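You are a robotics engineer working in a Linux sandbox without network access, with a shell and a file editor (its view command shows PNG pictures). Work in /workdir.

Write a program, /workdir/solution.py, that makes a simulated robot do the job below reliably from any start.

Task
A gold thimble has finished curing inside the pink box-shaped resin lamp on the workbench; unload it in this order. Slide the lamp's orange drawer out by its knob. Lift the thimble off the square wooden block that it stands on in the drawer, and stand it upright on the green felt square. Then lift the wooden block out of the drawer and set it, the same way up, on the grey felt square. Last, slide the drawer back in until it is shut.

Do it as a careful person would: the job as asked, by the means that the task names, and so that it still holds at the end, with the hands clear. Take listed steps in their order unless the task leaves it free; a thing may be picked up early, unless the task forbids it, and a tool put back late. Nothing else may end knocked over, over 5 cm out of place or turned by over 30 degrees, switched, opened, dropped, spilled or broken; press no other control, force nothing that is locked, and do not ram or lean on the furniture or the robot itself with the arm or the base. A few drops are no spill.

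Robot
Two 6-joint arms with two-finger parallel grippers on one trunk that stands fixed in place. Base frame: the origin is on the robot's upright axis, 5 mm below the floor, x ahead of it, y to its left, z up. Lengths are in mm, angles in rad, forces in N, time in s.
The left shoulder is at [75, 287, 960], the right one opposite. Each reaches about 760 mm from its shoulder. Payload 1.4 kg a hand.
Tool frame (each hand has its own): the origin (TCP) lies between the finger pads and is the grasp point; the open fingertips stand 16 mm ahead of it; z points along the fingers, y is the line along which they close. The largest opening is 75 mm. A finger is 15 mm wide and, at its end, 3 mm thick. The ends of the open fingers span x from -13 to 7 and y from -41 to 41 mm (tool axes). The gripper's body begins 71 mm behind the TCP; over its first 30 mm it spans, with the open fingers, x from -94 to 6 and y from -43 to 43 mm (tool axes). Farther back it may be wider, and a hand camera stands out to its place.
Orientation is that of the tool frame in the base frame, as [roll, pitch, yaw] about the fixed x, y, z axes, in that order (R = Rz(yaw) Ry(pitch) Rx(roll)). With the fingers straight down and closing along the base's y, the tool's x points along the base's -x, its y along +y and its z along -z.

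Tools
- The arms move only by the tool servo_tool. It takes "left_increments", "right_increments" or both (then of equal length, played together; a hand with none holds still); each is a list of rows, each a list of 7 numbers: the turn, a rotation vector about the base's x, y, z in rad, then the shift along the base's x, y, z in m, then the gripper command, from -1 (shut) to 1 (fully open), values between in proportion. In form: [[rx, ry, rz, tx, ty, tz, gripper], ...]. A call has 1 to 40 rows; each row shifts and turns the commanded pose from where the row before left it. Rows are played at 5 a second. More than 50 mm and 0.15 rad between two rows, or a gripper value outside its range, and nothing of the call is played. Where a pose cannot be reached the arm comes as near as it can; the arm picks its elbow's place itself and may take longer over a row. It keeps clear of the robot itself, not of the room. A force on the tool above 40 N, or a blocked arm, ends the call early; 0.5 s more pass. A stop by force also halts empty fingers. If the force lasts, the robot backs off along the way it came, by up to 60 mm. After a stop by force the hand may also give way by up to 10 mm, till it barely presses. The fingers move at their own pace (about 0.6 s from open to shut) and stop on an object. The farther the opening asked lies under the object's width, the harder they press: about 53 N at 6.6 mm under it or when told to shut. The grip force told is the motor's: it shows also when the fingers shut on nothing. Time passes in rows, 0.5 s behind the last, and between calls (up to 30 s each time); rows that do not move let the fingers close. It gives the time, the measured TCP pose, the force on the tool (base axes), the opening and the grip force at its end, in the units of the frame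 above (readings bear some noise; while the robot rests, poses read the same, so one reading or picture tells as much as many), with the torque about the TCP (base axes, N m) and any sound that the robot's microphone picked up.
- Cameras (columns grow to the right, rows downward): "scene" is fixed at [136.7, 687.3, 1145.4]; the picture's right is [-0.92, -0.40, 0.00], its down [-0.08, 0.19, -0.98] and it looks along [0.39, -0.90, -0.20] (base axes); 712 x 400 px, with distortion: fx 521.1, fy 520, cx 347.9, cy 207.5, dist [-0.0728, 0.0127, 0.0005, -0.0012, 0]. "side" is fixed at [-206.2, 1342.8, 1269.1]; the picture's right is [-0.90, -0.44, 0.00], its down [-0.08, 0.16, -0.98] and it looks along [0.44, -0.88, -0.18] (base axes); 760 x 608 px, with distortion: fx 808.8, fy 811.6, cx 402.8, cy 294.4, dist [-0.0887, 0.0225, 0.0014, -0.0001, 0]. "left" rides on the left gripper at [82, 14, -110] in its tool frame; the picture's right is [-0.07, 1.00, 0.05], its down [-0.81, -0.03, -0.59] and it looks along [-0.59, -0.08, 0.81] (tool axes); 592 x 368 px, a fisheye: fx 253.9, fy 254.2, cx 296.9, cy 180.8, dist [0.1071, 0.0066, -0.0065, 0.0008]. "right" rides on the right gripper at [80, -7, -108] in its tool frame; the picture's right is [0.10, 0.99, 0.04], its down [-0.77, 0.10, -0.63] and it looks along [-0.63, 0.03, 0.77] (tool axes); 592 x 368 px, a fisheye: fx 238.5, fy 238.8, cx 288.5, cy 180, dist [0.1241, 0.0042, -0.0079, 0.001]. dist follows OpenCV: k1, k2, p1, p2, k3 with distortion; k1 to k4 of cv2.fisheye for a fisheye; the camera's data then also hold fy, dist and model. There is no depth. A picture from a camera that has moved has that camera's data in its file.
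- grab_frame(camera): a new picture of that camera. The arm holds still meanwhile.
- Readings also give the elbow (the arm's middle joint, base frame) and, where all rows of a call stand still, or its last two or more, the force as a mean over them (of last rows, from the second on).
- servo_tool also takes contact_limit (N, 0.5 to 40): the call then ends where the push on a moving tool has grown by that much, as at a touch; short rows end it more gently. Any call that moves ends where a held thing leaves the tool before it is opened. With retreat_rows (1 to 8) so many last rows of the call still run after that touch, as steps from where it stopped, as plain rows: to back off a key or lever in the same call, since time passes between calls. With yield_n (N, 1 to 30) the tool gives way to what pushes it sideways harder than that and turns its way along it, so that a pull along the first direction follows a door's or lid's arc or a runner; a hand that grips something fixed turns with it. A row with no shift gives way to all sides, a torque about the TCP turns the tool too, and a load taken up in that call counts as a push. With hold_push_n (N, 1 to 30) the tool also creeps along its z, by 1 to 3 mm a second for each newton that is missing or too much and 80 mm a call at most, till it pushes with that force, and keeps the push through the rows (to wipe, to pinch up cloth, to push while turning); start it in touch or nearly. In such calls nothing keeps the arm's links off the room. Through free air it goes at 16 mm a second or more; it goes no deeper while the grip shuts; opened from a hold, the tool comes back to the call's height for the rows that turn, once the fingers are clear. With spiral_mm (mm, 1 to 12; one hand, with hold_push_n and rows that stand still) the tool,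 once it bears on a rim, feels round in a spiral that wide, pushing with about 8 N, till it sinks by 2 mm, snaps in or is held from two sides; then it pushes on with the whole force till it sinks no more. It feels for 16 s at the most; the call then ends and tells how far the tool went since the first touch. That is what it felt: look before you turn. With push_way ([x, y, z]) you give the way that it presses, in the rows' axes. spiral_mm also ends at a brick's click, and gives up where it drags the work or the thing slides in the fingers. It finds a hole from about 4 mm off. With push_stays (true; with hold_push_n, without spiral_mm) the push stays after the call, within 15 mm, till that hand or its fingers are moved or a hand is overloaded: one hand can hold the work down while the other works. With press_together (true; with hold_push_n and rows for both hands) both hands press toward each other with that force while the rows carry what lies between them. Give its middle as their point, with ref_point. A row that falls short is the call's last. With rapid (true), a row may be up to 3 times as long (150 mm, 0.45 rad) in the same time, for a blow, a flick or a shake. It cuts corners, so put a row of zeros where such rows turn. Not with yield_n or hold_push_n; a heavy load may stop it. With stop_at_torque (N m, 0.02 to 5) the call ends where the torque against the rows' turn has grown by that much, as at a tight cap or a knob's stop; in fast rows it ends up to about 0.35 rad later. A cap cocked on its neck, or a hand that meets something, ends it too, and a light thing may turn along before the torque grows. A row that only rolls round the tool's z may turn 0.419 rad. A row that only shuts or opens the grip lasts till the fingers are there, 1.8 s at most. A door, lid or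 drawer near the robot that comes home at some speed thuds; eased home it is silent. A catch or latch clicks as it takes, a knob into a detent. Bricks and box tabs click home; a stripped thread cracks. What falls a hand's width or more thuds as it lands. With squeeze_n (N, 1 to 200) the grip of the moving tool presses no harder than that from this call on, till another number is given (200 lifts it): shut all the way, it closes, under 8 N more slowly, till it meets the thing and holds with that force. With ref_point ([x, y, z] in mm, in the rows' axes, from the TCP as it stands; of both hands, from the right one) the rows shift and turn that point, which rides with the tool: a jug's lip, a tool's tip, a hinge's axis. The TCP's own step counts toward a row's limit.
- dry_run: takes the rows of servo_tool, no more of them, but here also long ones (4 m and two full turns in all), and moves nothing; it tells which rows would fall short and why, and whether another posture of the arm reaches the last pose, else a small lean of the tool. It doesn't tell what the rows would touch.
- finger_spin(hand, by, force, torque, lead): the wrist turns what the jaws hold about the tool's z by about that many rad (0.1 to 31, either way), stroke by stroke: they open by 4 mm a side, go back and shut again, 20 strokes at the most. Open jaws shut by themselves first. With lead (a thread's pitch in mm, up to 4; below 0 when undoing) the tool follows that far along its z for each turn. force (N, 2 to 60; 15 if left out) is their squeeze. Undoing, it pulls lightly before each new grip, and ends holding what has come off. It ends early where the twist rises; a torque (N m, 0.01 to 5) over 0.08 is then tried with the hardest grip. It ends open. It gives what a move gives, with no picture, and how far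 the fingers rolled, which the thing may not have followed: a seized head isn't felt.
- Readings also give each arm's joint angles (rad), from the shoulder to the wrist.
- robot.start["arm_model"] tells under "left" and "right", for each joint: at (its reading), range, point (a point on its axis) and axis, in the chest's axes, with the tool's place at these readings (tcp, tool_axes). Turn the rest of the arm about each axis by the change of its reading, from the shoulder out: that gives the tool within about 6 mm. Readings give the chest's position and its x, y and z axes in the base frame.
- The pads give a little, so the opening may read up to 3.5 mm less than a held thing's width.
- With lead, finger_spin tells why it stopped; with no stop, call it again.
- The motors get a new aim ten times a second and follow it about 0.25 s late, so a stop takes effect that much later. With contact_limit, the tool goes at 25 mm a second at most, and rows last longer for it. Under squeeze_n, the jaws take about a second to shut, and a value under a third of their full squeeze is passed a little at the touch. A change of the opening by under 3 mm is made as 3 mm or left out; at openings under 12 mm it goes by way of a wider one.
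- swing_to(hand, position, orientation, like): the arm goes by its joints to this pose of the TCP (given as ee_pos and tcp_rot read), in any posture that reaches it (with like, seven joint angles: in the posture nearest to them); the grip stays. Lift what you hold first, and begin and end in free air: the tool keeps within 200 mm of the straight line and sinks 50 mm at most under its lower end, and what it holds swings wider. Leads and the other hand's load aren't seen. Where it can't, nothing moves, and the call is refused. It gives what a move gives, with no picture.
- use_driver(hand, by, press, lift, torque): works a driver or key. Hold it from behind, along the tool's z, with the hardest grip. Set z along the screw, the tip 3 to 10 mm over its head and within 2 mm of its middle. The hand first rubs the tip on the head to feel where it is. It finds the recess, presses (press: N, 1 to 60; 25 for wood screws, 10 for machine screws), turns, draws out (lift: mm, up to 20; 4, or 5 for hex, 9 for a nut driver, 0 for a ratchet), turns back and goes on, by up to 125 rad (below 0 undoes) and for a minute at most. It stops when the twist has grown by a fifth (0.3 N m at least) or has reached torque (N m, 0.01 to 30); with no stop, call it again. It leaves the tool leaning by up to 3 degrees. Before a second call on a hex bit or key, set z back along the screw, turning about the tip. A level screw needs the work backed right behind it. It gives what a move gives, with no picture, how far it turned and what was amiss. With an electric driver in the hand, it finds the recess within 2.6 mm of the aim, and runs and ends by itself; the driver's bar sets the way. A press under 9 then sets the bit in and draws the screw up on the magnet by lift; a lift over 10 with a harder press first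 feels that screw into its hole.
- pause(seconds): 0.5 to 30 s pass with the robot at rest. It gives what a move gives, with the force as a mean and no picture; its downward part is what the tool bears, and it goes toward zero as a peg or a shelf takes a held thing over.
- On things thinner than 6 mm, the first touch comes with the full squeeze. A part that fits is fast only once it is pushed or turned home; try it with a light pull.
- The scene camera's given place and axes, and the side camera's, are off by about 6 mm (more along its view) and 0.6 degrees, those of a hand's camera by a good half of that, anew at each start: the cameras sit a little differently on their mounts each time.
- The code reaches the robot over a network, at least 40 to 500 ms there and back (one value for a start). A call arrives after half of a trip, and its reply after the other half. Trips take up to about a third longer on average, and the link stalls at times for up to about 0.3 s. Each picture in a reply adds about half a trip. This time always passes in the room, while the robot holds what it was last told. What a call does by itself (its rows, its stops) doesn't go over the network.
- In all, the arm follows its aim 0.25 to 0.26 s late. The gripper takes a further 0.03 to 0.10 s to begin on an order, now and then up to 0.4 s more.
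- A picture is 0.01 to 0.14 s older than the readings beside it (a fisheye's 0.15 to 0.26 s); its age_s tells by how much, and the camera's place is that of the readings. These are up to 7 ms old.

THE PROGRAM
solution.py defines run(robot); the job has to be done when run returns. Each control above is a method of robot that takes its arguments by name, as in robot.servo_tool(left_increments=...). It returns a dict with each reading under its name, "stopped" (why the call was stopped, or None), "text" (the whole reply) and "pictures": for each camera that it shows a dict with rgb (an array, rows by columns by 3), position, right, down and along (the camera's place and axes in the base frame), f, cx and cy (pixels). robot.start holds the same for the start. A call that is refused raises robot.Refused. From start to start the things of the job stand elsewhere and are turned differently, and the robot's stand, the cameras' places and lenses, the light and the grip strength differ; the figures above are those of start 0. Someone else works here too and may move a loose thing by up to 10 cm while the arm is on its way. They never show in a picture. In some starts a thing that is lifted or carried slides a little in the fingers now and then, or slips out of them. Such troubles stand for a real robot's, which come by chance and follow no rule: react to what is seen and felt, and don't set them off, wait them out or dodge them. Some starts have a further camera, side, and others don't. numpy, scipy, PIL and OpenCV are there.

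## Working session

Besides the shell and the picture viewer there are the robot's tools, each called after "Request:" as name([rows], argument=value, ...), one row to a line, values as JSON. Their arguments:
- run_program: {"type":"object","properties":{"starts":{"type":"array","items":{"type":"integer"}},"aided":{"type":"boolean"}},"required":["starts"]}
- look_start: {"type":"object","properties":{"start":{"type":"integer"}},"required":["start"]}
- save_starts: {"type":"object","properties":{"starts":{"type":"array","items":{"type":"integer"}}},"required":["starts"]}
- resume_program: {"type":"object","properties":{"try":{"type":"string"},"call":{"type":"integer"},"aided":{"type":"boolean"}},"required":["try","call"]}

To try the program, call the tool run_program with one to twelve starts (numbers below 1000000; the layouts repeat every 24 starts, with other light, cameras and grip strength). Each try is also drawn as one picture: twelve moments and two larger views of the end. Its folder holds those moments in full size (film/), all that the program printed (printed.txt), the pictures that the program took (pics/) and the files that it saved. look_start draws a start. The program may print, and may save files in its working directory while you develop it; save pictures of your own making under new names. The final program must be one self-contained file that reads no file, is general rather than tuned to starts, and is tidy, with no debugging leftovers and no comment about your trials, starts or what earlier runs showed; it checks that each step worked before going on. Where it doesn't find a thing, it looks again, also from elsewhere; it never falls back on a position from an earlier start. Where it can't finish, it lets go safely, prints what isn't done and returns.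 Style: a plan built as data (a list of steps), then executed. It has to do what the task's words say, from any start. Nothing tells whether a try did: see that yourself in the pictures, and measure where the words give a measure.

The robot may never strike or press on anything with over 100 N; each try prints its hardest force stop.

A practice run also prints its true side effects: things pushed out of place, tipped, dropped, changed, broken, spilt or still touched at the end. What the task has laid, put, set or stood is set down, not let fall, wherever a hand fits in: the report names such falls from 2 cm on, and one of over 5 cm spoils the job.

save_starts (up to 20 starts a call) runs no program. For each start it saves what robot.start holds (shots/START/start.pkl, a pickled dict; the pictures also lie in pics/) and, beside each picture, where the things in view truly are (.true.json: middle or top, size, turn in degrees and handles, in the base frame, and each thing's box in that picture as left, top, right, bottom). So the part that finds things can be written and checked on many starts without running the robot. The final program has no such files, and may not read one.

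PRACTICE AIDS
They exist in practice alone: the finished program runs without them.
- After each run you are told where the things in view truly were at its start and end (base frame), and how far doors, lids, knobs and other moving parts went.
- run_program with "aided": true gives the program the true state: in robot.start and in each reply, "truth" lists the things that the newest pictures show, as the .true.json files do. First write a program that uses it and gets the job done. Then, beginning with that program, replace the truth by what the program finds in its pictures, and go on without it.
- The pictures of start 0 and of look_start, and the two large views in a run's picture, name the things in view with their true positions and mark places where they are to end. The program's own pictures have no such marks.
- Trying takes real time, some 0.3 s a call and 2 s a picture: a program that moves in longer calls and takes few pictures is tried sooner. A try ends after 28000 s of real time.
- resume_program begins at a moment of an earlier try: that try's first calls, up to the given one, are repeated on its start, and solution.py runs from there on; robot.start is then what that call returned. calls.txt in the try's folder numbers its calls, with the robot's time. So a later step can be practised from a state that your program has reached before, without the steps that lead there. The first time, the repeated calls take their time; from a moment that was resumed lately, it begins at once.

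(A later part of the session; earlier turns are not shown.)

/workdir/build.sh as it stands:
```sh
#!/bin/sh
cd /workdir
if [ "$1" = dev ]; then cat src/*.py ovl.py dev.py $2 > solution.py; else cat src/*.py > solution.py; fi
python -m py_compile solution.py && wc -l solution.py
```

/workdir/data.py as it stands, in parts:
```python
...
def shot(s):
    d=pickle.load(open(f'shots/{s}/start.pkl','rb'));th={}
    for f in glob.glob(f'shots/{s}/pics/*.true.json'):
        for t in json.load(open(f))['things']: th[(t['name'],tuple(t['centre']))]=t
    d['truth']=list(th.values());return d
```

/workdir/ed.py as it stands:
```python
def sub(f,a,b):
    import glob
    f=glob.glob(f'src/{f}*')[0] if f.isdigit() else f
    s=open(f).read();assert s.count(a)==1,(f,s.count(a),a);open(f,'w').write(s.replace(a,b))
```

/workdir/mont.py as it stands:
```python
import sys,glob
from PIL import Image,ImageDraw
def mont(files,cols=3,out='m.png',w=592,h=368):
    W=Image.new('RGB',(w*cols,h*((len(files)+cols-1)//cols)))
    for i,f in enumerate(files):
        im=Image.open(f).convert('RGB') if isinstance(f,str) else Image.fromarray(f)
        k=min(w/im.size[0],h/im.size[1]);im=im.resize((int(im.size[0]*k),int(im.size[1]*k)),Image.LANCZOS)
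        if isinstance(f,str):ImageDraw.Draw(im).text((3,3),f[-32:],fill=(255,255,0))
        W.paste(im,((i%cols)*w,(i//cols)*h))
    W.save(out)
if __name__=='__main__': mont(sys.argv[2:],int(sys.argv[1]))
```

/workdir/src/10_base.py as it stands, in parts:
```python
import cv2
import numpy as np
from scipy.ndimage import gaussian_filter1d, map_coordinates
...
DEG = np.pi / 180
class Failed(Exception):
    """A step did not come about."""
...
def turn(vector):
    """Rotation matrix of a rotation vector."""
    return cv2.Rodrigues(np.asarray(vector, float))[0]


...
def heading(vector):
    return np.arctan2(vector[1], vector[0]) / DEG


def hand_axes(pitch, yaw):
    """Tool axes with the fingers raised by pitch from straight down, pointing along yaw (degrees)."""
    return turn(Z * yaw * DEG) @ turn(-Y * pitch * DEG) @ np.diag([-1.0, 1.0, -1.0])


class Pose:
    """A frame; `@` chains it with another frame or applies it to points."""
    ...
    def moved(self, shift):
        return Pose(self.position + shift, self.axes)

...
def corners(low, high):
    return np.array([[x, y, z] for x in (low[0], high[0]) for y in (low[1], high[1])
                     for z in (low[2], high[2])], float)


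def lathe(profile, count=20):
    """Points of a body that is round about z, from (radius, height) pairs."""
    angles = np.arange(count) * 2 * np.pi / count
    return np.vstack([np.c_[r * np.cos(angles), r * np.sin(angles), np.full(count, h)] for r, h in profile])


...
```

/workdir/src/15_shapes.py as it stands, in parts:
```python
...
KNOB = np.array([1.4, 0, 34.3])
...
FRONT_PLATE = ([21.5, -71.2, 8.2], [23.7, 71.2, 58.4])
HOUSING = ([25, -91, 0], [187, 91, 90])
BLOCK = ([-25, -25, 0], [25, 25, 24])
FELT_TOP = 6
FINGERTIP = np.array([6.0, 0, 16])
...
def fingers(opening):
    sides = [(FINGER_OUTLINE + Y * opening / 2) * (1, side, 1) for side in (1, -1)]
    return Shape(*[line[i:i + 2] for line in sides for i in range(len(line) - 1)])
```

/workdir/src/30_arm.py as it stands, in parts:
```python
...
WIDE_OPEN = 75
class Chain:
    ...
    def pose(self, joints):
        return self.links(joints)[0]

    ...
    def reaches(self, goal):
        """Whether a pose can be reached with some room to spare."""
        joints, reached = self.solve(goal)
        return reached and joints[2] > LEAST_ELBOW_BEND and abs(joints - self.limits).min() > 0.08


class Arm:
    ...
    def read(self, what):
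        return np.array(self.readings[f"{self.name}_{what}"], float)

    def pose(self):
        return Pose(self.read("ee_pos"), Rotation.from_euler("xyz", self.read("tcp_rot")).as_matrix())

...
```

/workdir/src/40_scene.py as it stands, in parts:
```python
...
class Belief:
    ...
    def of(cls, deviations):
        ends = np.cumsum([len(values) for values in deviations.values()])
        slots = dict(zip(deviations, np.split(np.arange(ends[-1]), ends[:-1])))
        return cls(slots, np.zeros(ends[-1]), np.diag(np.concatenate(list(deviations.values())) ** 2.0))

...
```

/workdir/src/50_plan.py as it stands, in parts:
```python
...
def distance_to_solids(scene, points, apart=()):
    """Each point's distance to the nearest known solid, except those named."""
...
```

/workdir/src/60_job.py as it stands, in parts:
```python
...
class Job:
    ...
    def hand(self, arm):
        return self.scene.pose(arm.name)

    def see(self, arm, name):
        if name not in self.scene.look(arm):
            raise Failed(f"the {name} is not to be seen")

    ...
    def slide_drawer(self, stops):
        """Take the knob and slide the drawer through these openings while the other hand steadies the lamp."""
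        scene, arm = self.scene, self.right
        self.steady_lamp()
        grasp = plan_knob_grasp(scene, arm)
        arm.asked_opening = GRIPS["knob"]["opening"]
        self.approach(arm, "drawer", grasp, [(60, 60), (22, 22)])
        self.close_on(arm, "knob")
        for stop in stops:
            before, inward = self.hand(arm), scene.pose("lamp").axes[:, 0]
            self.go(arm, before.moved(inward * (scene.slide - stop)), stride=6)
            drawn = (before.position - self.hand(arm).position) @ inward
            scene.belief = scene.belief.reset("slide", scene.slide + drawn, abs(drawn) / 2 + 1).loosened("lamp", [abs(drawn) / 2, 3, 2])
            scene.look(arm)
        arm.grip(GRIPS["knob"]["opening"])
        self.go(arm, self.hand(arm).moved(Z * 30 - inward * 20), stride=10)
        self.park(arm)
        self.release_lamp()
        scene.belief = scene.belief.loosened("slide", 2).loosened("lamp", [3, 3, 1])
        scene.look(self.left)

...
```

```bash
cd /workdir && cat ovl.py sh2.py shp.py plantest.py data.py; ls runs; cat runs/007_start1/printed.txt | cut -c1-220 | head -90
```

```text
# dev: overlay of fits; exec after the sources
_fit=fit;FITS=[]
def fit(prior,groups,shape,seen,outline):
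    r=_fit(prior,groups,shape,seen,outline);n=[k for k in SHAPES if SHAPES[k] is shape];n=list(groups)[-1] if shape is FELT else (n or ['fing'])[0]
    pts=seen(r[0]);FITS.append((f"{n[:5]} {r[1]}/{len(outline)} s{r[2]:.0f}",shape,pts,outline));return r
def overlay(data,text=''):
    P=Picture(data,Pose());k=2;im=cv2.resize(data['rgb'],None,fx=k,fy=k,interpolation=cv2.INTER_CUBIC);px=lambda p:((P.pixels(p)+.5)*k*16-8).clip(-1e5,1e5).astype(np.int32)
    for _,shape,pts,o in FITS:
        for a,b in zip(*shape.edges(pts)):cv2.polylines(im,[px(np.linspace(pts[a],pts[b],8))],False,(255,255,255),1,cv2.LINE_AA,4)
        g=edge_misses(shape,pts,pts[None],o)[1]
        for p,e in zip(px(o[:,0]),g):cv2.circle(im,tuple(p.tolist()),20,(0,0,255) if e<1.3 else (255,0,255),-1,cv2.LINE_AA,4)
    im=im[::-1,::-1].copy();cv2.putText(im,text,(8,24),0,0.8,(0,255,255),2);return im
# sh2.py RUN idx.. : overlays of logged looks -> m.png
import sys,glob,pickle
from mont import mont
for f in sorted(glob.glob('src/[1-4]*.py'))+['ovl.py']:exec(compile(open(f).read(),f,'exec'))
ims=[];raw='raw' in sys.argv
for a in sys.argv[1:]:
    if '_' in a:run=a;L=pickle.load(open(f'runs/{a}/log.pkl','rb'))[1]
    elif a!='raw':
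        c,d,F=L[int(a)];FITS.clear()
        for n,parts,senses,pts,o in([] if raw else F):
            s=Shape(pts);s.parts,s.senses=parts,senses;FITS.append((n,s,pts,o))
        ims.append(overlay(d,f'{run} L{a} {c}'))
mont(ims,2,w=900,h=560) if len(ims)<=4 else mont(ims,3,w=640,h=398)
# shp.py RUN lookidx.. raw hand pictures (upright)
import sys,glob,numpy as np,cv2
from PIL import Image
from mont import mont
ims=[]
for a in sys.argv[1:]:
    if '_' in a:run=a;L=[f for f in sorted(glob.glob(f'runs/{a}/pics/*.png')) if '/000_' not in f]
    else:
        im=np.array(Image.open(L[int(a)]).convert('RGB'))[::-1,::-1].copy();cv2.putText(im,f'{run} L{a}',(5,15),0,0.5,(0,255,255),1);ims.append(im)
mont(ims,3)
import sys,time
from data import *
for f in sorted(glob.glob('src/[1-5]*.py')):exec(compile(open(f).read(),f,'exec'))
np.set_printoptions(linewidth=220,suppress=True,precision=0)
class R:pass
_f=first_in_reach
def first_in_reach(ch):
    ch=list(ch);r=_f(ch);global COST;COST=[c[0] for c in ch if c[3] is r][0];return r
pit=lambda p:'%.0f/%.0f'%(np.arccos(-p.axes[2,2])/DEG,heading(p.axes[:,2]))
for s in range(24):
    st=shot(s);r=R();r.start=st;arms={n:Arm(r,n,dict(st)) for n in('left','right')};S=Scene(r,arms);T=st['truth'];t0=time.time()
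    tr=[t for t in T if t['name']=='resin lamp tray'][0];k=tr['handles'][0];B=S.belief
    B.mean[B.slots['lamp']]=k[0],k[1],heading(-np.array(tr['axis']));B.mean[B.slots['bench']]=k[2]-35;B.mean[B.slots['slide']]=88 if s in(9,16,17,19,21) else 102
    for n,f in zip(('green felt','grey felt'),sorted([t for t in T if t['name']=='felt patch'],key=lambda t:t['centre'][1])):B.mean[B.slots[n]]=*f['centre'][:2],f['yaw']
    out=[s,'rest',pit(plan_rest(S,arms['left']))]
    try:
      for n,f,w in(('thimble','green felt',30),('block','grey felt',63)):
        a,g=plan_grasp(S,n,f);h=S.pose(n)@g;out+=['|',n[:3],a.name[0],pit(g),'cr%.0f'%crowding(S,a,h,GRIPS[n]['opening'],['thimble','block'])]
        q=a.chain.solve(h)[0];a.joints=lambda q=q:q;S.hand_over(n,a.name,[1]*6)
        p=S.pose(f)@plan_set_down(S,a,n,f,w);out+=['->',(p.position-S.pose(f).position)[:2],pit(p@g),'cr%.0f'%crowding(S,a,p@g,w,[n]),'c%.0f'%COST]
        S.carrier[n]='bench';S.belief=S.belief.reset(n,np.r_[p.position[:2],6,0,0,heading(p.axes[:,0])],1)
      g=plan_knob_grasp(S,arms['right']);out+=['| knob',pit(g),'c%.0f'%COST,'cam',g@arms['right'].camera_place]
    except Failed as e:out+=[e]
    print(*out,'%.1fs'%(time.time()-t0))
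import pickle,glob,json,numpy as np
def runlog(r):
    x=pickle.load(open(f'runs/{r}/log.pkl','rb'));return x[0],x[-1]
def shot(s):
    d=pickle.load(open(f'shots/{s}/start.pkl','rb'));th={}
    for f in glob.glob(f'shots/{s}/pics/*.true.json'):
        for t in json.load(open(f))['things']: th[(t['name'],tuple(t['centre']))]=t
    d['truth']=list(th.values());return d
003_start0
004_start0
004_start3
004_start7
005_start1
005_start18
006_start11
006_start13
006_start18
006_start2
007_start1
007_start11
007_start18
007_start2
find the lamp and the felts
  go l t3 [ 380.  240. 1050.] pitch 30 yaw -35 err [ 2.1 -2.4 -0.4] [-0.1 -0.  -0.1] F [0.9 1.7 1.3] w 75.0
  L0 l | fing 152/223 s1, drawe 58/66 s1, green 36/41 s0, grey  94/95 s1, lamp 7/12 s0 | jump drawe 588.7 green 507.1 grey  441.6 | slide 0.0 lamp [594.1  13.5   4.8]
       true slide 0.0 lamp [597.  10. 894.] 5.1 block [672.0, 16.0] z13 t0
  go r t6 [ 380. -240. 1050.] pitch 30 yaw 35 err [-2.1 -0.8 -0.7] [-0.1 -0.1  0.1] F [1.4 1.1 2. ] w 75.0
  L1 r | fing 133/237 s1, drawe 62/66 s1, green 104/104 s1, grey  54/54 s0, lamp 8/13 s0 | jump drawe 23.0 green 11.8 grey  22.4 | slide -0.2 lamp [596.2  11.1   4.2]
       true slide 0.0 lamp [597.  10. 894.] 5.1 block [672.0, 16.0] z13 t0
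slide the drawer out
  go l t9 [ 564.   93. 1006.] pitch 49 yaw -24 err [-1.7  0.5  1.5] [-0.1 -0.1  0.2] F [-3.2  1.8 -0.2] w 0.0
  L2 l | drawe 129/137 s5, green 26/37 s1, lamp 36/36 s1 | jump drawe 7.9 green 9.2 lamp 7.2 | slide -1.1 lamp [599.1  11.5   4.7]
       true slide 0.0 lamp [597.  10. 894.] 5.1 imble [672.0, 16.0] z37 t0 block [672.0, 16.0] z13 t0
  go l t12 [631.  61. 976.] pitch 50 yaw -23 err [-0.6  1.7 -2. ] [0.3 0.2 0. ] F [-7.   4.2 -0.7] w 0.0
  L3 l | drawe 133/158 s2, lamp 57/63 s2 | jump drawe 2.3 lamp 2.3 | slide -0.9 lamp [601.9  10.5   4.5]
       true slide 0.0 lamp [597.  10. 894.] 5.1 imble [672.0, 16.0] z37 t0 block [672.0, 16.0] z13 t0
  go l t13 [641.  56. 962.] pitch 50 yaw -23 err [ 3.2 -0.7  3.1] [-0.3 -0.5  0. ] F [-9.5  4.3 -2.1] w 0.0
  press l [-0. -0. -2.] moved [-1.1  1.  -3.3] [ 0.1  0.6 -0.1] F [-6.1  2.6 -0.1]
  L4 l | drawe 161/196 s0, lamp 69/74 s2 | jump drawe 1.1 lamp 1.0 | slide -0.7 lamp [601.3  11.4   4.7]
       true slide 0.0 lamp [597.  10. 894.] 5.1 imble [672.0, 16.0] z37 t0 block [672.0, 16.0] z13 t0
  press l [ -0.  -0. -18.] moved [-0.4 -0.9 -7.2] [0.4 0.8 0.2] F [-4.8  2.7 15.7]
  go r t20 [541.   1. 957.] pitch 52 yaw 42 err [2.8 0.9 1. ] [ 0.1 -0.2 -0. ] F [-5.4 -3.9 -1.1] w 42.0
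  L5 r | fing 102/182 s0, drawe 161/164 s3, lamp 34/36 s0 | jump drawe 8.9 lamp 8.9 | slide -0.6 lamp [600.2  10.6   4.8]
       true slide 0.0 lamp [597.  10. 894.] 5.1 imble [672.0, 16.0] z37 t0 block [672.0, 16.0] z13 t0
  go r t22 [576.  13. 919.] pitch 52 yaw 42 err [-0.8 -0.1  0.3] [0.1 0.  0.1] F [-7.7 -2.7 -0.5] w 42.0
  L6 r | fing 121/249 s0, drawe 156/165 s2, lamp 17/20 s0 | jump drawe 3.1 lamp 3.1 | slide -0.7 lamp [598.9   8.4   4.5]
       true slide 0.0 lamp [597.  10. 894.] 5.1 imble [672.0, 16.0] z37 t0 block [672.0, 16.0] z13 t0
  go r t24 [599.  12. 897.] pitch 52 yaw 42 err [-3.5  2.6  7.1] [0.5 0.5 0.3] F [-4.5 -1.6  3.1] w 41.9
  grip r (0,) 21.1 31.5 moved [ 1.7 -5.1 -5. ]
  go r t28 [582.   8. 899.] pitch 52 yaw 42 err [7.5 3.5 1. ] [ 1.1 -2.2 -0.4] F [11.7  6.3 -1.1] w 21.1
  L7 r | drawe 151/187 s2, lamp 40/46 s1 | jump drawe 5.0 lamp 3.4 | slide 4.8 lamp [601.3  10.6   6.5]
       true slide 5.7 lamp [601.7   9.7 894. ] 6.9 imble [671.0, 18.0] z37 t0 block [671.0, 18.0] z13 t0
  go r t30 [550.   6. 900.] pitch 54 yaw 41 err [ 1.6 -0.3 -0.2] [-0.  -0.2 -0.2] F [10.7  6.1 -1.8] w 21.1
  L8 r | drawe 133/162 s0, lamp 27/30 s0 | jump drawe 0.4 lamp 1.1 | slide 42.8 lamp [600.6  10.8   6.7]
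       true slide 44.4 lamp [601.1   9.3 894. ] 6.9 imble [632.0, 14.0] z37 t0 block [632.0, 14.0] z13 t0
  go r t33 [515.   1. 900.] pitch 54 yaw 41 err [ 0.9  0.2 -0.2] [0.  0.1 0.1] F [ 6.4  3.1 -2.1] w 21.1
  L9 r | drawe 129/159 s0, lamp 20/21 s0 | jump drawe 0.5 lamp 0.4 | slide 78.7 lamp [600.6  10.5   6.7]
       true slide 80.3 lamp [600.7   9.7 894. ] 6.9 imble [597.0, 9.0] z37 t0 block [597.0, 9.0] z13 t0
  go r t35 [494.  -1. 899.] pitch 54 yaw 41 err [-1.1 -0.5  0.1] [ 0.1 -0.   0.1] F [ 7.1  2.7 -1.9] w 21.1
  L10 r | drawe 129/155 s0, lamp 12/14 s0 | jump drawe 0.3 lamp 0.1 | slide 102.4 lamp [600.6  10.5   6.8]
       true slide 103.7 lamp [600.9   9.5 894. ] 6.9 imble [573.0, 6.0] z37 t0 block [573.0, 6.0] z13 t0
  grip r (42,) 42.1 0.0 moved [ 0.8 -1.1 -0.4]
  go r t39 [473.  -6. 929.] pitch 54 yaw 41 err [-8.3 -0.9 -6.3] [-0.9  2.3  0.8] F [ 4.6  1.4 -0.9] w 42.1
  go r t43 [ 379. -240. 1053.] pitch 29 yaw 32 err [-0.2  0.5  6.1] [ 0.4 -0.5  0.1] F [-1.9  1.1 -3.2] w 75.0
  press l [0. 0. 0.] moved [ 5.6 -2.2  7.6] [-1.1 -2.   0.1] F [-9.5  3.9 -2.9]
  go l t46 [639.  53. 997.] pitch 51 yaw -23 err [-6.1  3.6 -2.1] [ 0.9  1.6 -0.1] F [ 1.2  0.7 -1.6] w 0.0
  go l t49 [ 376.  240. 1052.] pitch 29 yaw -35 err [-3.4  0.9  3. ] [-0.  -0.1 -0.2] F [ 3.7 -1.3  3.1] w 75.0
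  L11 l | fing 151/224 s0, drawe 59/64 s0, green 35/40 s1, grey  92/92 s1, lamp 9/12 s0, thimb 13/14 s0, block 15/20 s1 | jump block 2.9 drawe 2.0 green 3.5 grey  3.0 thimb 2.3 | slide 101.8 lamp [602.    9.3   6.5]
       true slide 103.8 lamp [601.    9.5 894. ] 6.9 imble [573.0, 6.0] z37 t0 block [573.0, 6.0] z13 t0
lift the thimble off the block
  go r t54 [535. -11. 995.] pitch 39 yaw 28 err [-0.4  0.2 -1.8] [-0.1  0.2  0.1] F [2.5 0.4 1.4] w 40.0
  L12 r | fing 142/234 s0, drawe 130/181 s1, grey  74/93 s3, lamp 18/23 s1, thimb 30/30 s4, block 40/44 s7 | jump block 1.8 drawe 1.9 grey  0.2 lamp 2.5 thimb 1.6 | slide 102.4 lamp [605.7  12.9   7.1]
       true slide 103.8 lamp [601.    9.5 894. ] 6.9 imble [573.0, 6.0] z37 t0 block [573.0, 6.0] z13 t0
  go r t56 [563.   4. 955.] pitch 39 yaw 29 err [ 1.4  0.5 -0. ] [ 0.3 -0.3 -0.2] F [-5.2 -2.9 -0.4] w 40.0
  L13 r | fing 132/278 s0, drawe 193/243 s3, grey  59/63 s2, lamp 42/44 s1, thimb 36/36 s1, block 41/48 s2 | jump block 3.0 drawe 2.7 grey  2.7 lamp 3.5 thimb 2.9 | slide 103.1 lamp [607.2  13.5   6.9]
       true slide 103.8 lamp [601.    9.5 894. ] 6.9 imble [573.0, 6.0] z37 t0 block [573.0, 6.0] z13 t0
  go r t58 [572.   7. 920.] pitch 38 yaw 28 err [-1.8 -1.1 -3.4] [-0.5  0.4  0.1] F [0.4 0.2 2.5] w 40.0
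  grip r (0,) 17.4 15.8 moved [ 1.9  0.4 -1.6]
  go r t64 [564.   6. 948.] pitch 38 yaw 28 err [-4.7 -1.8 -1.8] [-0.9  1.5  0.3] F [5.2 3.8 0.2] w 17.4
  L14 r | drawe 229/278 s1, grey  63/67 s1, lamp 10/19 s0, block 16/60 s4 | jump drawe 1.9 grey  1.8 | slide 102.8 lamp [607.   13.5   6.8]
       true slide 103.7 lamp [600.9   9.5 894. ] 6.9 imble [563.0, 2.0] z68 t2 block [576.0, 3.0] z13 t0
       est thimble right [566.9   5.8  67.3] tilt 2 true ([563.0, 2.0], 68.0, 2)
stand the thimble on the green felt
  go r t68 [ 455. -228.  947.] pitch 38 yaw 7 err [3.4 2.5 4. ] [ 0.7 -1.7 -0. ] F [-1.1  0.  -0.4] w 17.4
  L15 r | drawe 80/82 s2, green 116/116 s0, grey  29/41 s0, thimb 13/13 s0 | jump drawe 4.8 green 3.2 grey  5.5 thimb 0.6 | slide 102.9 lamp [607.   13.    6.9]
       true slide 103.7 lamp [600.9   9.5 894. ] 6.9 imble [460.0, -225.0] z76 t3 block [576.0, 3.0] z13 t0
       est thimble right [ 466.2 -221.7   75.1] tilt 3 true ([460.0, -225.0], 76.0, 3)
  go r t71 [ 456. -230.  908.] pitch 37 yaw 6 err [-0.7 -1.7 -1.9] [-0.4  0.5 -0. ] F [-4.7 -1.1  1.2] w 17.4
  L16 r | drawe 98/100 s2, green 198/198 s2, grey  23/35 s0, lamp 13/16 s0, thimb 20/22 s4 | jump drawe 3.0 green 3.0 grey  3.0 lamp 3.2 thimb 0.8 | slide 102.8 lamp [607.4  13.6   7.1]
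       true slide 103.7 lamp [600.9   9.5 894. ] 6.9 imble [457.0, -231.0] z30 t1 block [576.0, 3.0] z13 t0
       est thimble right [ 464.6 -227.4   30.5] tilt 1 true ([457.0, -231.0], 30.0, 1)
  go r t74 [ 453. -230.  878.] pitch 38 yaw 6 err [1.6 3.4 2.5] [ 0.2 -0.7 -0.2] F [ 3.1 -1.   1.4] w 17.4
  L17 r | drawe 113/114 s0, green 76/115 s1, grey  19/30 s0, grey  24/30 s0, lamp 13/17 s0, thimb 4/46 s0 | jump drawe 2.4 green 1.7 lamp 2.9 | slide 102.8 lamp [607.6  13.8   7.1]
       true slide 103.7 lamp [600.9   9.5 894. ] 6.9 imble [457.0, -228.0] z6 t1 block [576.0, 3.0] z13 t0
       est thimble right [ 464.9 -223.9    5.2] tilt 1 true ([457.0, -228.0], 6.0, 1)
  grip r (np.float64(31.4),) 31.4 0.1 moved [ 0.3 -0.3  0.1]
  go r t78 [ 447. -227.  921.] pitch 39 yaw 6 err [-0.4 -1.9  1.2] [-0.   0.3 -0.1] F [-0.7  0.1 -4.9] w 31.4
  L18 r | fing 140/267 s0, drawe 91/91 s0, green 175/192 s1, grey  25/37 s0, thimb 24/72 s6 | jump drawe 1.4 green 1.4 grey  1.2 | slide 102.8 lamp [607.7  13.8   7.1]
       true slide 103.7 lamp [600.9   9.5 894. ] 6.9 imble [457.0, -228.0] z6 t0 block [576.0, 3.0] z13 t0
  go r t81 [ 374. -243. 1049.] pitch 29 yaw 31 err [-0.4  0.5 -0.3] [0.3 0.7 0.4] F [-5.5  1.5 -4.5] w 74.8
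  L19 r | fing 136/237 s1, drawe 73/79 s0, green 109/109 s1, grey  54/54 s0, thimb 5/35 s4, block 13/19 s0 | jump block 2.5 drawe 2.1 green 1.7 grey  2.3 | slide 102.8 lamp [607.7  13.7   7.1]
       true slide 103.7 lamp [600.9   9.5 894. ] 6.9 imble [457.0, -228.0] z6 t0 block [576.0, 3.0] z13 t0
lift the block out of the drawer
  go l t85 [530.   0. 970.] pitch 41 yaw 11 err [ 2.1 -1.1  2.6] [-0.1 -0.  -0. ] F [-9.8  8.4 -3.2] w 75.0
  L20 l | fing 149/234 s1, drawe 203/248 s1, lamp 40/41 s4, block 32/49 s5 | jump block 3.9 drawe 3.5 lamp 3.4 | slide 102.4 lamp [608.7  11.9   6.9]
       true slide 103.7 lamp [600.9   9.5 894. ] 6.9 imble [457.0, -228.0] z6 t0 block [576.0, 3.0] z13 t0
  go l t87 [562.   3. 933.] pitch 41 yaw 10 err [ 0.8  0.7 -0.5] [ 0.2 -0.3  0.1] F [-9.5  7.2 -1.7] w 75.0
  L21 l | fing 145/226 s0, drawe 315/371 s1, lamp 32/38 s0, block 6/13 s0 | jump drawe 2.0 lamp 2.5 | slide 102.5 lamp [609.5  11.    6.9]
       true slide 103.7 lamp [600.9   9.5 894. ] 6.9 imble [457.0, -228.0] z6 t0 block [576.0, 3.0] z13 t0
EXC Traceback (most recent call last):
  File "solution.py", line 936, in run
    try:_run(Spy(robot))
```

View /workdir/start0/pics/000_scene.png

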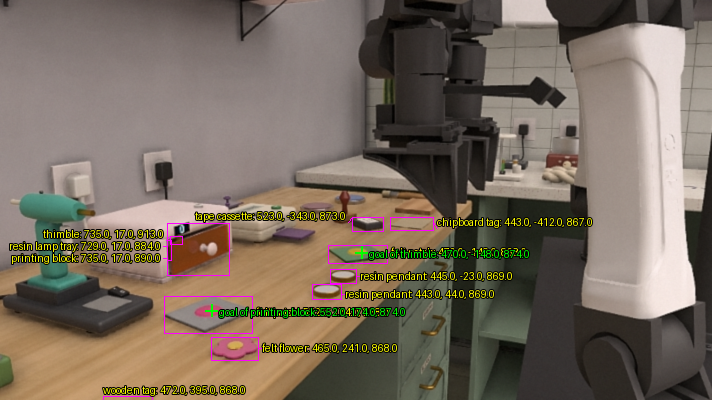

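```bash
cd /workdir && python - <<'E'
from data import *
import numpy as np
np.set_printoptions(suppress=True,precision=0,linewidth=200)
from collections import defaultdict
D=defaultdict(list)
for s in list(range(26))+[48,49]:
    T=shot(s)['truth'];tr=[t for t in T if t['name']=='resin lamp tray'][0];u=-np.array(tr['axis'])[:2];u/=np.linalg.norm(u);v=np.array([-u[1],u[0]]);k=np.array(tr['handles'][0]);a0=np.degrees(np.arctan2(u[1],u[0]))
    D['now'].append(tr['now'])
    for t in T:
        if 'size' in t and 'resin lamp' not in t['name']:
            a=np.radians(t.get('yaw',0));R=np.array([[np.cos(a),-np.sin(a)],[np.sin(a),np.cos(a)]]);c=np.array([[i,j] for i in(-.5,.5) for j in(-.5,.5)])*t['size'][:2]@R.T+t['centre'][:2]-k[:2]
            l=c@np.c_[u,v];D[t['name']].append(np.r_[l.min(0),l.max(0),t['foot_top_z'][1]-k[2]+35])
print(D.pop('now'))
for n,v in D.items():
    v=np.array(v);print(n,len(v),'xmin',v[:,0].min().round(),np.median(v[:,0]).round(),'xmax',v[:,2].max().round(),'ymin',v[:,1].min().round(),np.median(v[:,1]).round(),'ymax',np.median(v[:,3]).round(),v[:,3].max().round(),'h',v[:,4].max())
E
```

```text
[0.0, 0.0, 0.0, 0.0, 0.0, 0.0, 0.0, 0.0, 0.0, 0.0, 0.0, 0.0, 0.0, 0.0, 0.0, 0.0, 0.0, 0.0, 0.0, 0.0, 0.0, 0.0, 0.0, 0.0, 0.0, 0.0, 0.0, 0.0]
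thimble 16 xmin 65.0 66.0 xmax 86.0 ymin -11.0 -10.0 ymax 10.0 11.0 h 61.0
felt patch 56 xmin -278.0 -203.0 xmax -33.0 ymin -303.0 -43.0 ymax 63.0 298.0 h 6.0
printing block 26 xmin 50.0 50.0 xmax 102.0 ymin -26.0 -25.0 ymax 25.0 26.0 h 37.0
resin pendant 56 xmin -246.0 -237.0 xmax -164.0 ymin -82.0 -35.0 ymax 17.0 59.0 h 7.0
felt flower 28 xmin -244.0 -234.0 xmax -166.0 ymin 183.0 191.0 ymax 242.0 259.0 h 5.0
tape cassette 27 xmin -189.0 -161.0 xmax -22.0 ymin -411.0 -375.0 ymax -306.0 -247.0 h 16.0
chipboard tag 26 xmin -257.0 -239.0 xmax -105.0 ymin -506.0 -473.0 ymax -374.0 -340.0 h 3.0
wooden tag 28 xmin -258.0 -225.0 xmax -112.0 ymin 239.0 303.0 ymax 366.0 410.0 h 5.0
leather patch 5 xmin -231.0 -229.0 xmax -175.0 ymin 549.0 550.0 ymax 611.0 701.0 h 4.0
rubber stamp 6 xmin -133.0 -88.0 xmax 12.0 ymin -498.0 -447.0 ymax -391.0 -340.0 h 70.0
glue gun dock 7 xmin -46.0 -45.0 xmax 146.0 ymin 174.0 175.0 ymax 266.0 266.0 h 40.0
glue gun 5 xmin -1.0 -0.0 xmax 161.0 ymin 195.0 196.0 ymax 245.0 245.0 h 156.0
sign board 1 xmin -222.0 -222.0 xmax -131.0 ymin -669.0 -669.0 ymax -529.0 -529.0 h 12.0
```

```bash
cd /workdir && python - <<'E'
from ed import sub
sub('50','''CAMERA_RADIUS = 20''','''GRIPPER_BODY = np.vstack([np.linspace((-34, 25 * side, -22), (-94, 43 * side, -71), 5) for side in (1, -1)]
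                         + [corners([-94, -43, -101], [6, 43, -71])])
CAMERA_RADIUS = 20''')
sub('50','''    """By how many mm a hand's fingers and camera come too near to other things."""''','''    """By how many mm a hand's fingers, body and camera come too near to other things."""''')
sub('50','''             distance_to_solids(scene, camera).min() - CAMERA_RADIUS,''','''             distance_to_solids(scene, pose @ GRIPPER_BODY).min() - 7,
             distance_to_solids(scene, camera).min() - CAMERA_RADIUS,''')
sub('50','''    for pitch in range(38, 66, 3):''','''    for pitch in range(44, 72, 3):''')
sub('50','''GRIPS["knob"]["opening"], ["drawer", "lamp"])''','''GRIPS["knob"]["opening"], ["drawer"])''')
sub('60','''                self.see(arm, sight or name)
''','''                self.see(arm, sight or (name if up > 50 else "drawer"))
''')
E
python plantest.py | cut -c1-200; ./build.sh dev
```

```text
0 rest 63/-28 | thi r 51/31 cr0 -> [0. 0.] 46/20 cr0 c5 | blo l 48/-0 cr0 -> [0. 0.] 48/-14 cr0 c0 | knob 59/31 c70 cam [-136.  -18.   45.] 3.3s
1 rest 51/-28 | thi r 39/26 cr0 -> [0. 0.] 39/10 cr0 c0 | blo l 39/-0 cr0 -> [0. 0.] 39/-24 cr0 c0 | knob 59/31 c70 cam [-140.  -15.   46.] 0.3s
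2 rest 63/-28 | thi r 30/26 cr0 -> [0. 0.] 30/8 cr0 c0 | blo r 30/0 cr0 -> [2. 2.] 30/34 cr0 c3 | knob 59/31 c70 cam [-138.  -21.   41.] 0.6s
3 rest 63/-28 | thi r 39/24 cr0 -> [0. 0.] 39/20 cr0 c0 | blo r 42/0 cr0 -> [0. 0.] 42/40 cr0 c0 | knob 59/31 c70 cam [-144.  -15.   42.] 0.4s
4 rest 69/-28 | thi r 33/27 cr0 -> [0. 0.] 33/2 cr0 c0 | blo r 33/-0 cr0 -> [0. 0.] 33/48 cr1 c4 | knob 59/31 c70 cam [-138.  -15.   43.] 0.6s
5 rest 57/-28 | thi l 45/-27 cr0 -> [0. 0.] 45/-48 cr0 c0 | blo l 42/0 cr0 -> [0. 0.] 42/-16 cr0 c0 | knob 59/31 c70 cam [-142.  -18.   39.] 0.5s
6 rest 57/-28 | thi r 45/28 cr0 -> [0. 0.] 45/11 cr0 c0 | blo l 45/-0 cr0 -> [0. 0.] 45/-10 cr0 c0 | knob 59/31 c70 cam [-135.  -23.   41.] 0.4s
7 rest 60/-28 | thi r 51/31 cr0 -> [0. 0.] 46/19 cr0 c5 | blo l 45/-0 cr0 -> [0. 0.] 45/-15 cr0 c0 | knob 59/31 c70 cam [-141.  -18.   41.] 3.3s
8 rest 60/-28 | thi r 48/23 cr0 -> [0. 0.] 48/20 cr0 c0 | blo l 51/-0 cr0 -> [0. 0.] 46/-7 cr0 c5 | knob 59/31 c70 cam [-141.  -13.   46.] 3.2s
9 rest 66/-28 | thi r 45/25 cr0 -> [0. 0.] 45/24 cr0 c0 | blo r 48/-0 cr0 -> [0. 0.] 48/46 cr0 c0 | knob 63/26 c89 cam [-138.  -10.   33.] 0.5s
10 rest 57/-28 | thi l 42/-27 cr0 -> [0. 0.] 42/-42 cr0 c0 | blo l 45/-0 cr0 -> [0. 0.] 45/-1 cr0 c0 | knob 61/28 c84 cam [-142.  -16.   33.] 0.5s
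11 rest 66/-28 | thi r 57/22 cr0 -> [0. 0.] 47/11 cr0 c10 | blo l 54/-0 cr1 -> [0. 0.] 49/-12 cr0 c5 | knob 61/28 c80 cam [-139.   -9.   39.] 9.1s
12 rest 72/-28 | thi r 48/22 cr0 -> [0. 0.] 48/6 cr0 c0 | blo r 51/0 cr0 -> [-2.  6.] 51/4 cr0 c11 | knob 59/31 c70 cam [-136.  -17.   43.] 2.9s
13 rest 48/-28 | thi r 42/33 cr0 -> [0. 0.] 42/17 cr0 c0 | blo l 33/0 cr0 -> [0. 0.] 33/-6 cr0 c0 | knob 59/31 c70 cam [-139.  -14.   42.] 0.3s
14 rest 69/-28 | thi r 51/25 cr0 -> [0. 0.] 46/19 cr0 c5 | blo l 54/-6 cr5 -> [0. 0.] 49/-9 cr0 c5 | knob 59/31 c70 cam [-144.  -16.   40.] 6.2s
15 rest 72/-28 | thi r 42/27 cr0 -> [0. 0.] 42/15 cr0 c0 | blo r 45/-0 cr0 -> [0. 0.] 45/43 cr0 c0 | knob 59/31 c70 cam [-140.  -12.   44.] 0.5s
16 rest 60/-28 | thi r 48/24 cr0 -> [0. 0.] 48/28 cr0 c0 | blo l 51/-0 cr0 -> [0. 0.] 51/-8 cr0 c0 | knob 61/28 c94 cam [-139.  -12.   36.] 0.8s
17 rest 60/-28 | thi r 39/30 cr0 -> [0. 0.] 39/29 cr0 c0 | blo r 39/0 cr0 -> [0. 0.] 39/43 cr0 c0 | knob 57/34 c80 cam [-136.  -24.   45.] 0.4s
18 rest 60/-28 | thi r 45/32 cr0 -> [0. 0.] 45/23 cr0 c0 | blo l 45/0 cr0 -> [0. 0.] 45/-10 cr0 c0 | knob 59/31 c70 cam [-139.  -16.   41.] 0.4s
19 rest 63/-28 | thi l 51/-32 cr0 -> [ -9. -17.] 46/-30 cr0 c24 | blo l 51/-12 cr0 -> [0. 0.] 46/-10 cr0 c5 | knob 61/28 c89 cam [-141.  -15.   34.] 6.2s
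20 rest 57/-28 | thi r 33/26 cr0 -> [0. 0.] 33/13 cr0 c0 | blo r 36/-0 cr0 -> [0. 0.] 36/48 cr0 c0 | knob 59/31 c70 cam [-135.  -20.   43.] 0.3s
21 rest 69/-28 | thi r 48/29 cr0 -> [0. 0.] 48/20 cr0 c0 | blo r 51/-0 cr0 -> [-10.   8.] 51/32 cr0 c14 | knob 59/31 c70 cam [-135.  -20.   40.] 2.7s
22 rest 60/-28 | thi r 54/27 cr0 -> [0. 0.] 44/17 cr0 c10 | blo l 45/-0 cr0 -> [0. 0.] 45/-18 cr0 c0 | knob 59/31 c70 cam [-137.  -14.   41.] 6.2s
23 rest 57/-28 | thi r 45/30 cr0 -> [0. 0.] 45/12 cr0 c0 | blo l 45/-0 cr0 -> [0. 0.] 45/-22 cr0 c0 | knob 59/31 c70 cam [-139.  -24.   42.] 0.4s
944 solution.py
```

```bash
cd /workdir && cat > src/50_plan.py <<'E'
# ---------------------------------------------------------------- choosing hand poses

# For each thing: where the fingertips go (ahead of its middle, over its foot), the opening, the grip in N,
# and the widths at which the fingers may stop on it.
GRIPS = {
    "thimble": dict(ahead=1.5, height=4.5, opening=40, squeeze=20, widths=(10, 24)),
    "block": dict(ahead=4, height=9, opening=WIDE_OPEN, squeeze=30, widths=(43, 56)),
    "knob": dict(opening=40, squeeze=35, widths=(16, 25)),
}
SOLIDS = [("lamp", HOUSING), ("drawer", FRONT_PLATE), ("drawer", ([22, -72, 7], [160, 72, 13])),
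          ("drawer", (KNOB - (6, 32, 14), KNOB + (20, 32, 10))), ("bench", ([0, -1000, -50], [1000, 1000, 0])),
          ("thimble", ([-9, -9, 0], [9, 9, 23])), ("block", BLOCK)]
HULLS = {"thimble": lathe([(10, 2), (9, 10), (7, 20)], 12),
         "block": np.mgrid[-25:26:10, -25:26:10, 2:25:22].reshape(3, -1).T}
GRIPPER_BODY = np.vstack([np.linspace((-34, 25 * side, -22), (-94, 43 * side, -71), 5) for side in (1, -1)]
                         + [corners([-94, -43, -101], [6, 43, -71])])
CAMERA_RADIUS = 20
CLUTTER_HEIGHT = 9


class Solids:
    """The known things as boxes to keep clear of. The knob's box has room for the fingers beside it."""

    def __init__(self, scene):
        self.boxes = [(name, scene.pose(name).inverse(), low, high) for name, (low, high) in SOLIDS]
        self.bench = scene.belief["bench"][0]

    def room(self, points, shifts, apart=()):
        """For each shift of a set of points, its distance to the nearest solid except those named."""
        nearest = np.full(len(shifts), np.inf)
        for name, inverse, low, high in self.boxes:
            if name not in apart:
                local = inverse @ (shifts[:, None] + points)
                outside = np.maximum(low - local, local - high)
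                distances = np.linalg.norm(outside.clip(0), axis=2) + outside.max(2).clip(max=0)
                nearest = np.minimum(nearest, distances.min(1))
        return nearest

    def crowding(self, arm, pose, opening, apart, shifts=np.zeros((1, 3))):
        """For each shift of a hand, by how many mm its fingers, body and camera come too near to other things."""
        edges = fingers(opening).points.reshape(-1, 2, 3)
        camera = pose @ [arm.camera_place]
        rooms = [self.room(pose @ np.linspace(edges[:, 0], edges[:, 1], 4).reshape(-1, 3), shifts, apart),
                 self.room(pose @ GRIPPER_BODY, shifts) - 7,
                 self.room(camera, shifts) - CAMERA_RADIUS,
                 (camera + shifts)[:, 2] - self.bench - CLUTTER_HEIGHT - CAMERA_RADIUS]
        return (5 - np.array(rooms)).clip(0).sum(0)


def first_in_reach(choices):
    """Of (cost, arm, poses, choice) entries, the cheapest choice whose poses its arm all reaches."""
    for _, arm, poses, choice in sorted(choices, key=lambda entry: entry[0]):
        if all(arm.chain.reaches(pose) for pose in poses):
            return choice
    raise Failed("it is out of reach")


def bearing(arm, position):
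    return heading(position - arm.chain.points[0])


def fingertips_at(position, axes):
    return Pose(position - axes @ FINGERTIP, axes)


def plan_rest(scene, arm):
    """Where, in the lamp's frame, the steadying hand rests: on the front left of the top, far from the start key."""
    lamp, spot = scene.pose("lamp"), np.array([55, 40, HOUSING[1][2]])
    yaw = min(-28, bearing(arm, lamp @ spot) - heading(lamp.axes[:, 0]))
    rests = {pitch: fingertips_at(spot, hand_axes(pitch, yaw)) for pitch in range(42, 85, 3)}
    return first_in_reach((pitch, arm, [lamp @ rest, lamp @ rest.moved(Z * 20)], rest) for pitch, rest in rests.items())


def plan_knob_grasp(scene, arm, widest):
    """The grasp on the knob, in the drawer's frame, rolled away from the steadying hand."""
    lamp, solids, choices = scene.pose("lamp"), Solids(scene), []
    stroke = -np.outer(np.linspace(0, widest, 8), lamp.axes[:, 0])
    for pitch, roll, yaw in product(range(44, 72, 3), (40, 28), range(-16, 25, 8)):
        axes = turn(Z * yaw * DEG) @ turn(X * roll * DEG) @ hand_axes(pitch, 0)
        grasp = Pose(KNOB - 6 * axes[:, 2], axes)
        apart = ["drawer"] + [name for name in scene.carrier if scene.carrier[name] == "drawer"]
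        crowded = solids.crowding(arm, lamp @ grasp, GRIPS["knob"]["opening"], apart, stroke).max()
        choices.append((pitch + abs(yaw) - roll / 3 + 3 * crowded, arm, [lamp @ grasp], grasp))
    return first_in_reach(choices)


def plan_grasp(scene, name, felt):
    """The arm and its grasp, in the thing's frame, with which a thing can be taken to its felt."""
    thing, grip, solids, choices = scene.pose(name), GRIPS[name], Solids(scene), []
    facing, target = heading(thing.axes[:, 0]), scene.pose(felt).position
    for arm in scene.arms.values():
        straight = bearing(arm, thing.position)
        if name == "block":
            square = facing + 90 * round((straight - facing) / 90)
            yaws = {square + skew * np.sign(straight - square): skew for skew in (0, 6, 12)}
        else:
            yaws = {straight + swing: abs(swing) / 5 for swing in (0, -15, 15)}
        for (yaw, cost), pitch in product(yaws.items(), range(30, 64, 3)):
            tips = thing.position + turn(Z * yaw * DEG) @ (grip["ahead"], 0, grip["height"])
            grasp = fingertips_at(tips, hand_axes(pitch, yaw))
            over_felt = fingertips_at(target + Z * 70, hand_axes(pitch, bearing(arm, target)))
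            crowded = solids.crowding(arm, grasp, grip["opening"], ["thimble", "block"])[0]
            stretch = np.linalg.norm(target - arm.chain.points[0]) / 20
            choices.append((pitch + cost + stretch + 3 * crowded, arm, [grasp, grasp.moved(Z * 30), over_felt],
                            (arm, thing.inverse() @ grasp)))
    return first_in_reach(choices)


def plan_set_down(scene, arm, name, felt, opening):
    """Where, in the felt's frame, the held thing is to stand: as near to the middle as the drawer allows."""
    patch, solids, choices = scene.pose(felt), Solids(scene), []
    grasp = scene.pose(name).inverse() @ scene.pose(arm.name)
    straight = bearing(arm, patch.position) - heading(np.cross(grasp.axes[:, 1], Z))
    shifts = np.mgrid[-27:28:3, -27:28:3].reshape(2, -1).T @ patch.axes.T[:2]
    for swing, lean in product(range(-45, 46, 15), (0, 5, 10)):
        upright = turn(Z * (straight + swing) * DEG)
        stand = Pose(patch @ (Z * FELT_TOP), turn(upright @ grasp.axes[:, 1] * lean * DEG) @ upright)
        crowded = (6 - solids.room(stand @ HULLS[name], shifts, [name, "bench"])).clip(0)
        crowded += solids.crowding(arm, stand @ grasp, opening, [name], shifts)
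        costs = np.linalg.norm(shifts, axis=1) + abs(swing) / 10 + lean + 3 * crowded
        stand = stand.moved(shifts[costs.argmin()])
        choices.append((costs.min(), arm, [stand @ grasp, stand.moved(Z * 30) @ grasp], patch.inverse() @ stand))
    return first_in_reach(choices)


E
python - <<'E'
from ed import sub
sub('10','import cv2\n','from itertools import product\n\nimport cv2\n')
sub('50','''                 self.room(pose @ GRIPPER_BODY, shifts) - 7,
                 self.room(camera, shifts) - CAMERA_RADIUS,''','''                 self.room(pose @ GRIPPER_BODY, shifts, apart) - 7,
                 self.room(camera, shifts, apart) - CAMERA_RADIUS,''')
sub('60','plan_knob_grasp(scene, arm)','plan_knob_grasp(scene, arm, max(scene.slide, *stops))')
s=open('plantest.py').read()
s=s.replace("crowding(S,a,h,GRIPS[n]['opening'],['thimble','block'])","Solids(S).crowding(a,h,GRIPS[n]['opening'],['thimble','block'])[0]").replace("crowding(S,a,p@g,w,[n])","Solids(S).crowding(a,p@g,w,[n])[0]").replace("plan_knob_grasp(S,arms['right'])","plan_knob_grasp(S,arms['right'],S.slide)")
open('plantest.py','w').write(s)
E
python plantest.py | cut -c1-200; ./build.sh dev
```

```text
0 rest 63/-28 | thi r 51/31 cr0 -> [0. 0.] 46/20 cr0 c5 | blo l 48/-0 cr0 -> [0. 0.] 48/-14 cr0 c0 | knob 57/34 c31 cam [-135.  -22.   50.] 1.2s
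1 rest 51/-28 | thi r 39/26 cr0 -> [0. 0.] 39/10 cr0 c0 | blo l 39/-0 cr0 -> [0. 0.] 39/-24 cr0 c0 | knob 57/34 c31 cam [-138.  -19.   51.] 1.0s
2 rest 63/-28 | thi r 30/26 cr0 -> [0. 0.] 30/8 cr0 c0 | blo r 30/0 cr0 -> [2. 2.] 30/34 cr0 c3 | knob 57/34 c31 cam [-137.  -26.   47.] 1.0s
3 rest 63/-28 | thi r 39/24 cr0 -> [0. 0.] 39/20 cr0 c0 | blo r 42/0 cr0 -> [0. 0.] 42/40 cr0 c0 | knob 57/34 c31 cam [-143.  -20.   48.] 1.1s
4 rest 69/-28 | thi r 33/27 cr0 -> [0. 0.] 33/2 cr0 c0 | blo r 33/-0 cr0 -> [0. 0.] 33/48 cr1 c4 | knob 57/34 c31 cam [-137.  -19.   49.] 1.0s
5 rest 57/-28 | thi l 45/-27 cr0 -> [0. 0.] 45/-48 cr0 c0 | blo l 42/0 cr0 -> [0. 0.] 42/-16 cr0 c0 | knob 59/31 c34 cam [-142.  -18.   39.] 1.2s
6 rest 57/-28 | thi r 45/28 cr0 -> [0. 0.] 45/11 cr0 c0 | blo l 45/-0 cr0 -> [0. 0.] 45/-10 cr0 c0 | knob 57/34 c31 cam [-134.  -28.   47.] 1.0s
7 rest 60/-28 | thi r 51/31 cr0 -> [0. 0.] 46/19 cr0 c5 | blo l 45/-0 cr0 -> [0. 0.] 45/-15 cr0 c0 | knob 57/34 c31 cam [-140.  -23.   47.] 1.1s
8 rest 60/-28 | thi r 48/23 cr0 -> [0. 0.] 48/20 cr0 c0 | blo l 51/-0 cr0 -> [0. 0.] 46/-7 cr0 c5 | knob 57/34 c31 cam [-140.  -18.   52.] 1.1s
9 rest 66/-28 | thi r 45/25 cr0 -> [0. 0.] 45/24 cr0 c0 | blo r 48/-0 cr0 -> [0. 0.] 48/46 cr0 c0 | knob 51/26 c38 cam [-136.  -20.   55.] 1.2s
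10 rest 57/-28 | thi l 42/-27 cr0 -> [0. 0.] 42/-42 cr0 c0 | blo l 45/-0 cr0 -> [0. 0.] 45/-1 cr0 c0 | knob 61/28 c40 cam [-142.  -16.   33.] 1.1s
11 rest 66/-28 | thi r 57/22 cr0 -> [0. 0.] 47/11 cr0 c10 | blo l 54/-0 cr1 -> [0. 0.] 49/-12 cr0 c5 | knob 61/28 c37 cam [-139.   -9.   39.] 1.2s
12 rest 72/-28 | thi r 48/22 cr0 -> [0. 0.] 48/6 cr0 c0 | blo r 51/0 cr0 -> [-2.  6.] 51/4 cr0 c11 | knob 57/34 c31 cam [-135.  -21.   49.] 1.2s
13 rest 48/-28 | thi r 42/33 cr0 -> [0. 0.] 42/17 cr0 c0 | blo l 33/0 cr0 -> [0. 0.] 33/-6 cr0 c0 | knob 57/34 c31 cam [-138.  -18.   48.] 0.9s
14 rest 69/-28 | thi r 51/25 cr0 -> [0. 0.] 46/19 cr0 c5 | blo l 54/-6 cr5 -> [0. 0.] 49/-9 cr0 c5 | knob 57/34 c31 cam [-144.  -21.   46.] 1.3s
15 rest 72/-28 | thi r 42/27 cr0 -> [0. 0.] 42/15 cr0 c0 | blo r 45/-0 cr0 -> [0. 0.] 45/43 cr0 c0 | knob 57/34 c31 cam [-139.  -17.   49.] 1.1s
16 rest 60/-28 | thi r 48/24 cr0 -> [-7. -8.] 48/28 cr0 c11 | blo l 51/-0 cr0 -> [0. 0.] 51/-8 cr0 c0 | knob 51/26 c41 cam [-137.  -18.   51.] 1.1s
17 rest 60/-28 | thi r 39/30 cr0 -> [0. 0.] 39/29 cr0 c0 | blo r 39/0 cr0 -> [0. 0.] 39/43 cr0 c0 | knob 51/26 c39 cam [-136.  -22.   50.] 1.0s
18 rest 60/-28 | thi r 45/32 cr0 -> [0. 0.] 45/23 cr0 c0 | blo l 45/0 cr0 -> [0. 0.] 45/-10 cr0 c0 | knob 57/34 c31 cam [-138.  -20.   47.] 1.0s
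19 rest 63/-28 | thi l 51/-32 cr0 -> [-19.  -6.] 46/0 cr0 c28 | blo l 51/-12 cr0 -> [0. 0.] 46/-10 cr0 c5 | knob 57/34 c31 cam [-140.  -24.   46.] 1.2s
20 rest 57/-28 | thi r 33/26 cr0 -> [0. 0.] 33/13 cr0 c0 | blo r 36/-0 cr0 -> [0. 0.] 36/48 cr0 c0 | knob 57/34 c31 cam [-134.  -25.   49.] 0.9s
21 rest 69/-28 | thi r 48/29 cr0 -> [0. 0.] 48/20 cr0 c0 | blo r 51/-0 cr0 -> [-19.   0.] 51/-13 cr0 c25 | knob 57/34 c31 cam [-134.  -25.   45.] 1.1s
22 rest 60/-28 | thi r 54/27 cr0 -> [0. 0.] 44/17 cr0 c10 | blo l 45/-0 cr0 -> [0. 0.] 45/-18 cr0 c0 | knob 57/34 c31 cam [-136.  -19.   47.] 1.1s
23 rest 57/-28 | thi r 45/30 cr0 -> [0. 0.] 45/12 cr0 c0 | blo l 45/-0 cr0 -> [0. 0.] 45/-22 cr0 c0 | knob 57/34 c31 cam [-137.  -29.   47.] 1.0s
945 solution.py
```

```bash
cd /workdir && python - <<'E'
from ed import sub
sub('50','range(44, 72, 3), (40, 28)','range(46, 72, 3), (36, 28)')
E
./build.sh dev; cat > v.sh <<'E'
#!/bin/sh
# v.sh RUN [from-pattern] : condensed dev log
cd /workdir; sed -n "/${2:-.}/,\$p" runs/$1/dev.txt | sed 's/  */ /g; s/\[ /[/g; s/ \]/]/g; s/\. / /g; s/\.\]/]/g' | cut -c1-${W:-190}
E
chmod +x v.sh
```

```text
945 solution.py
```

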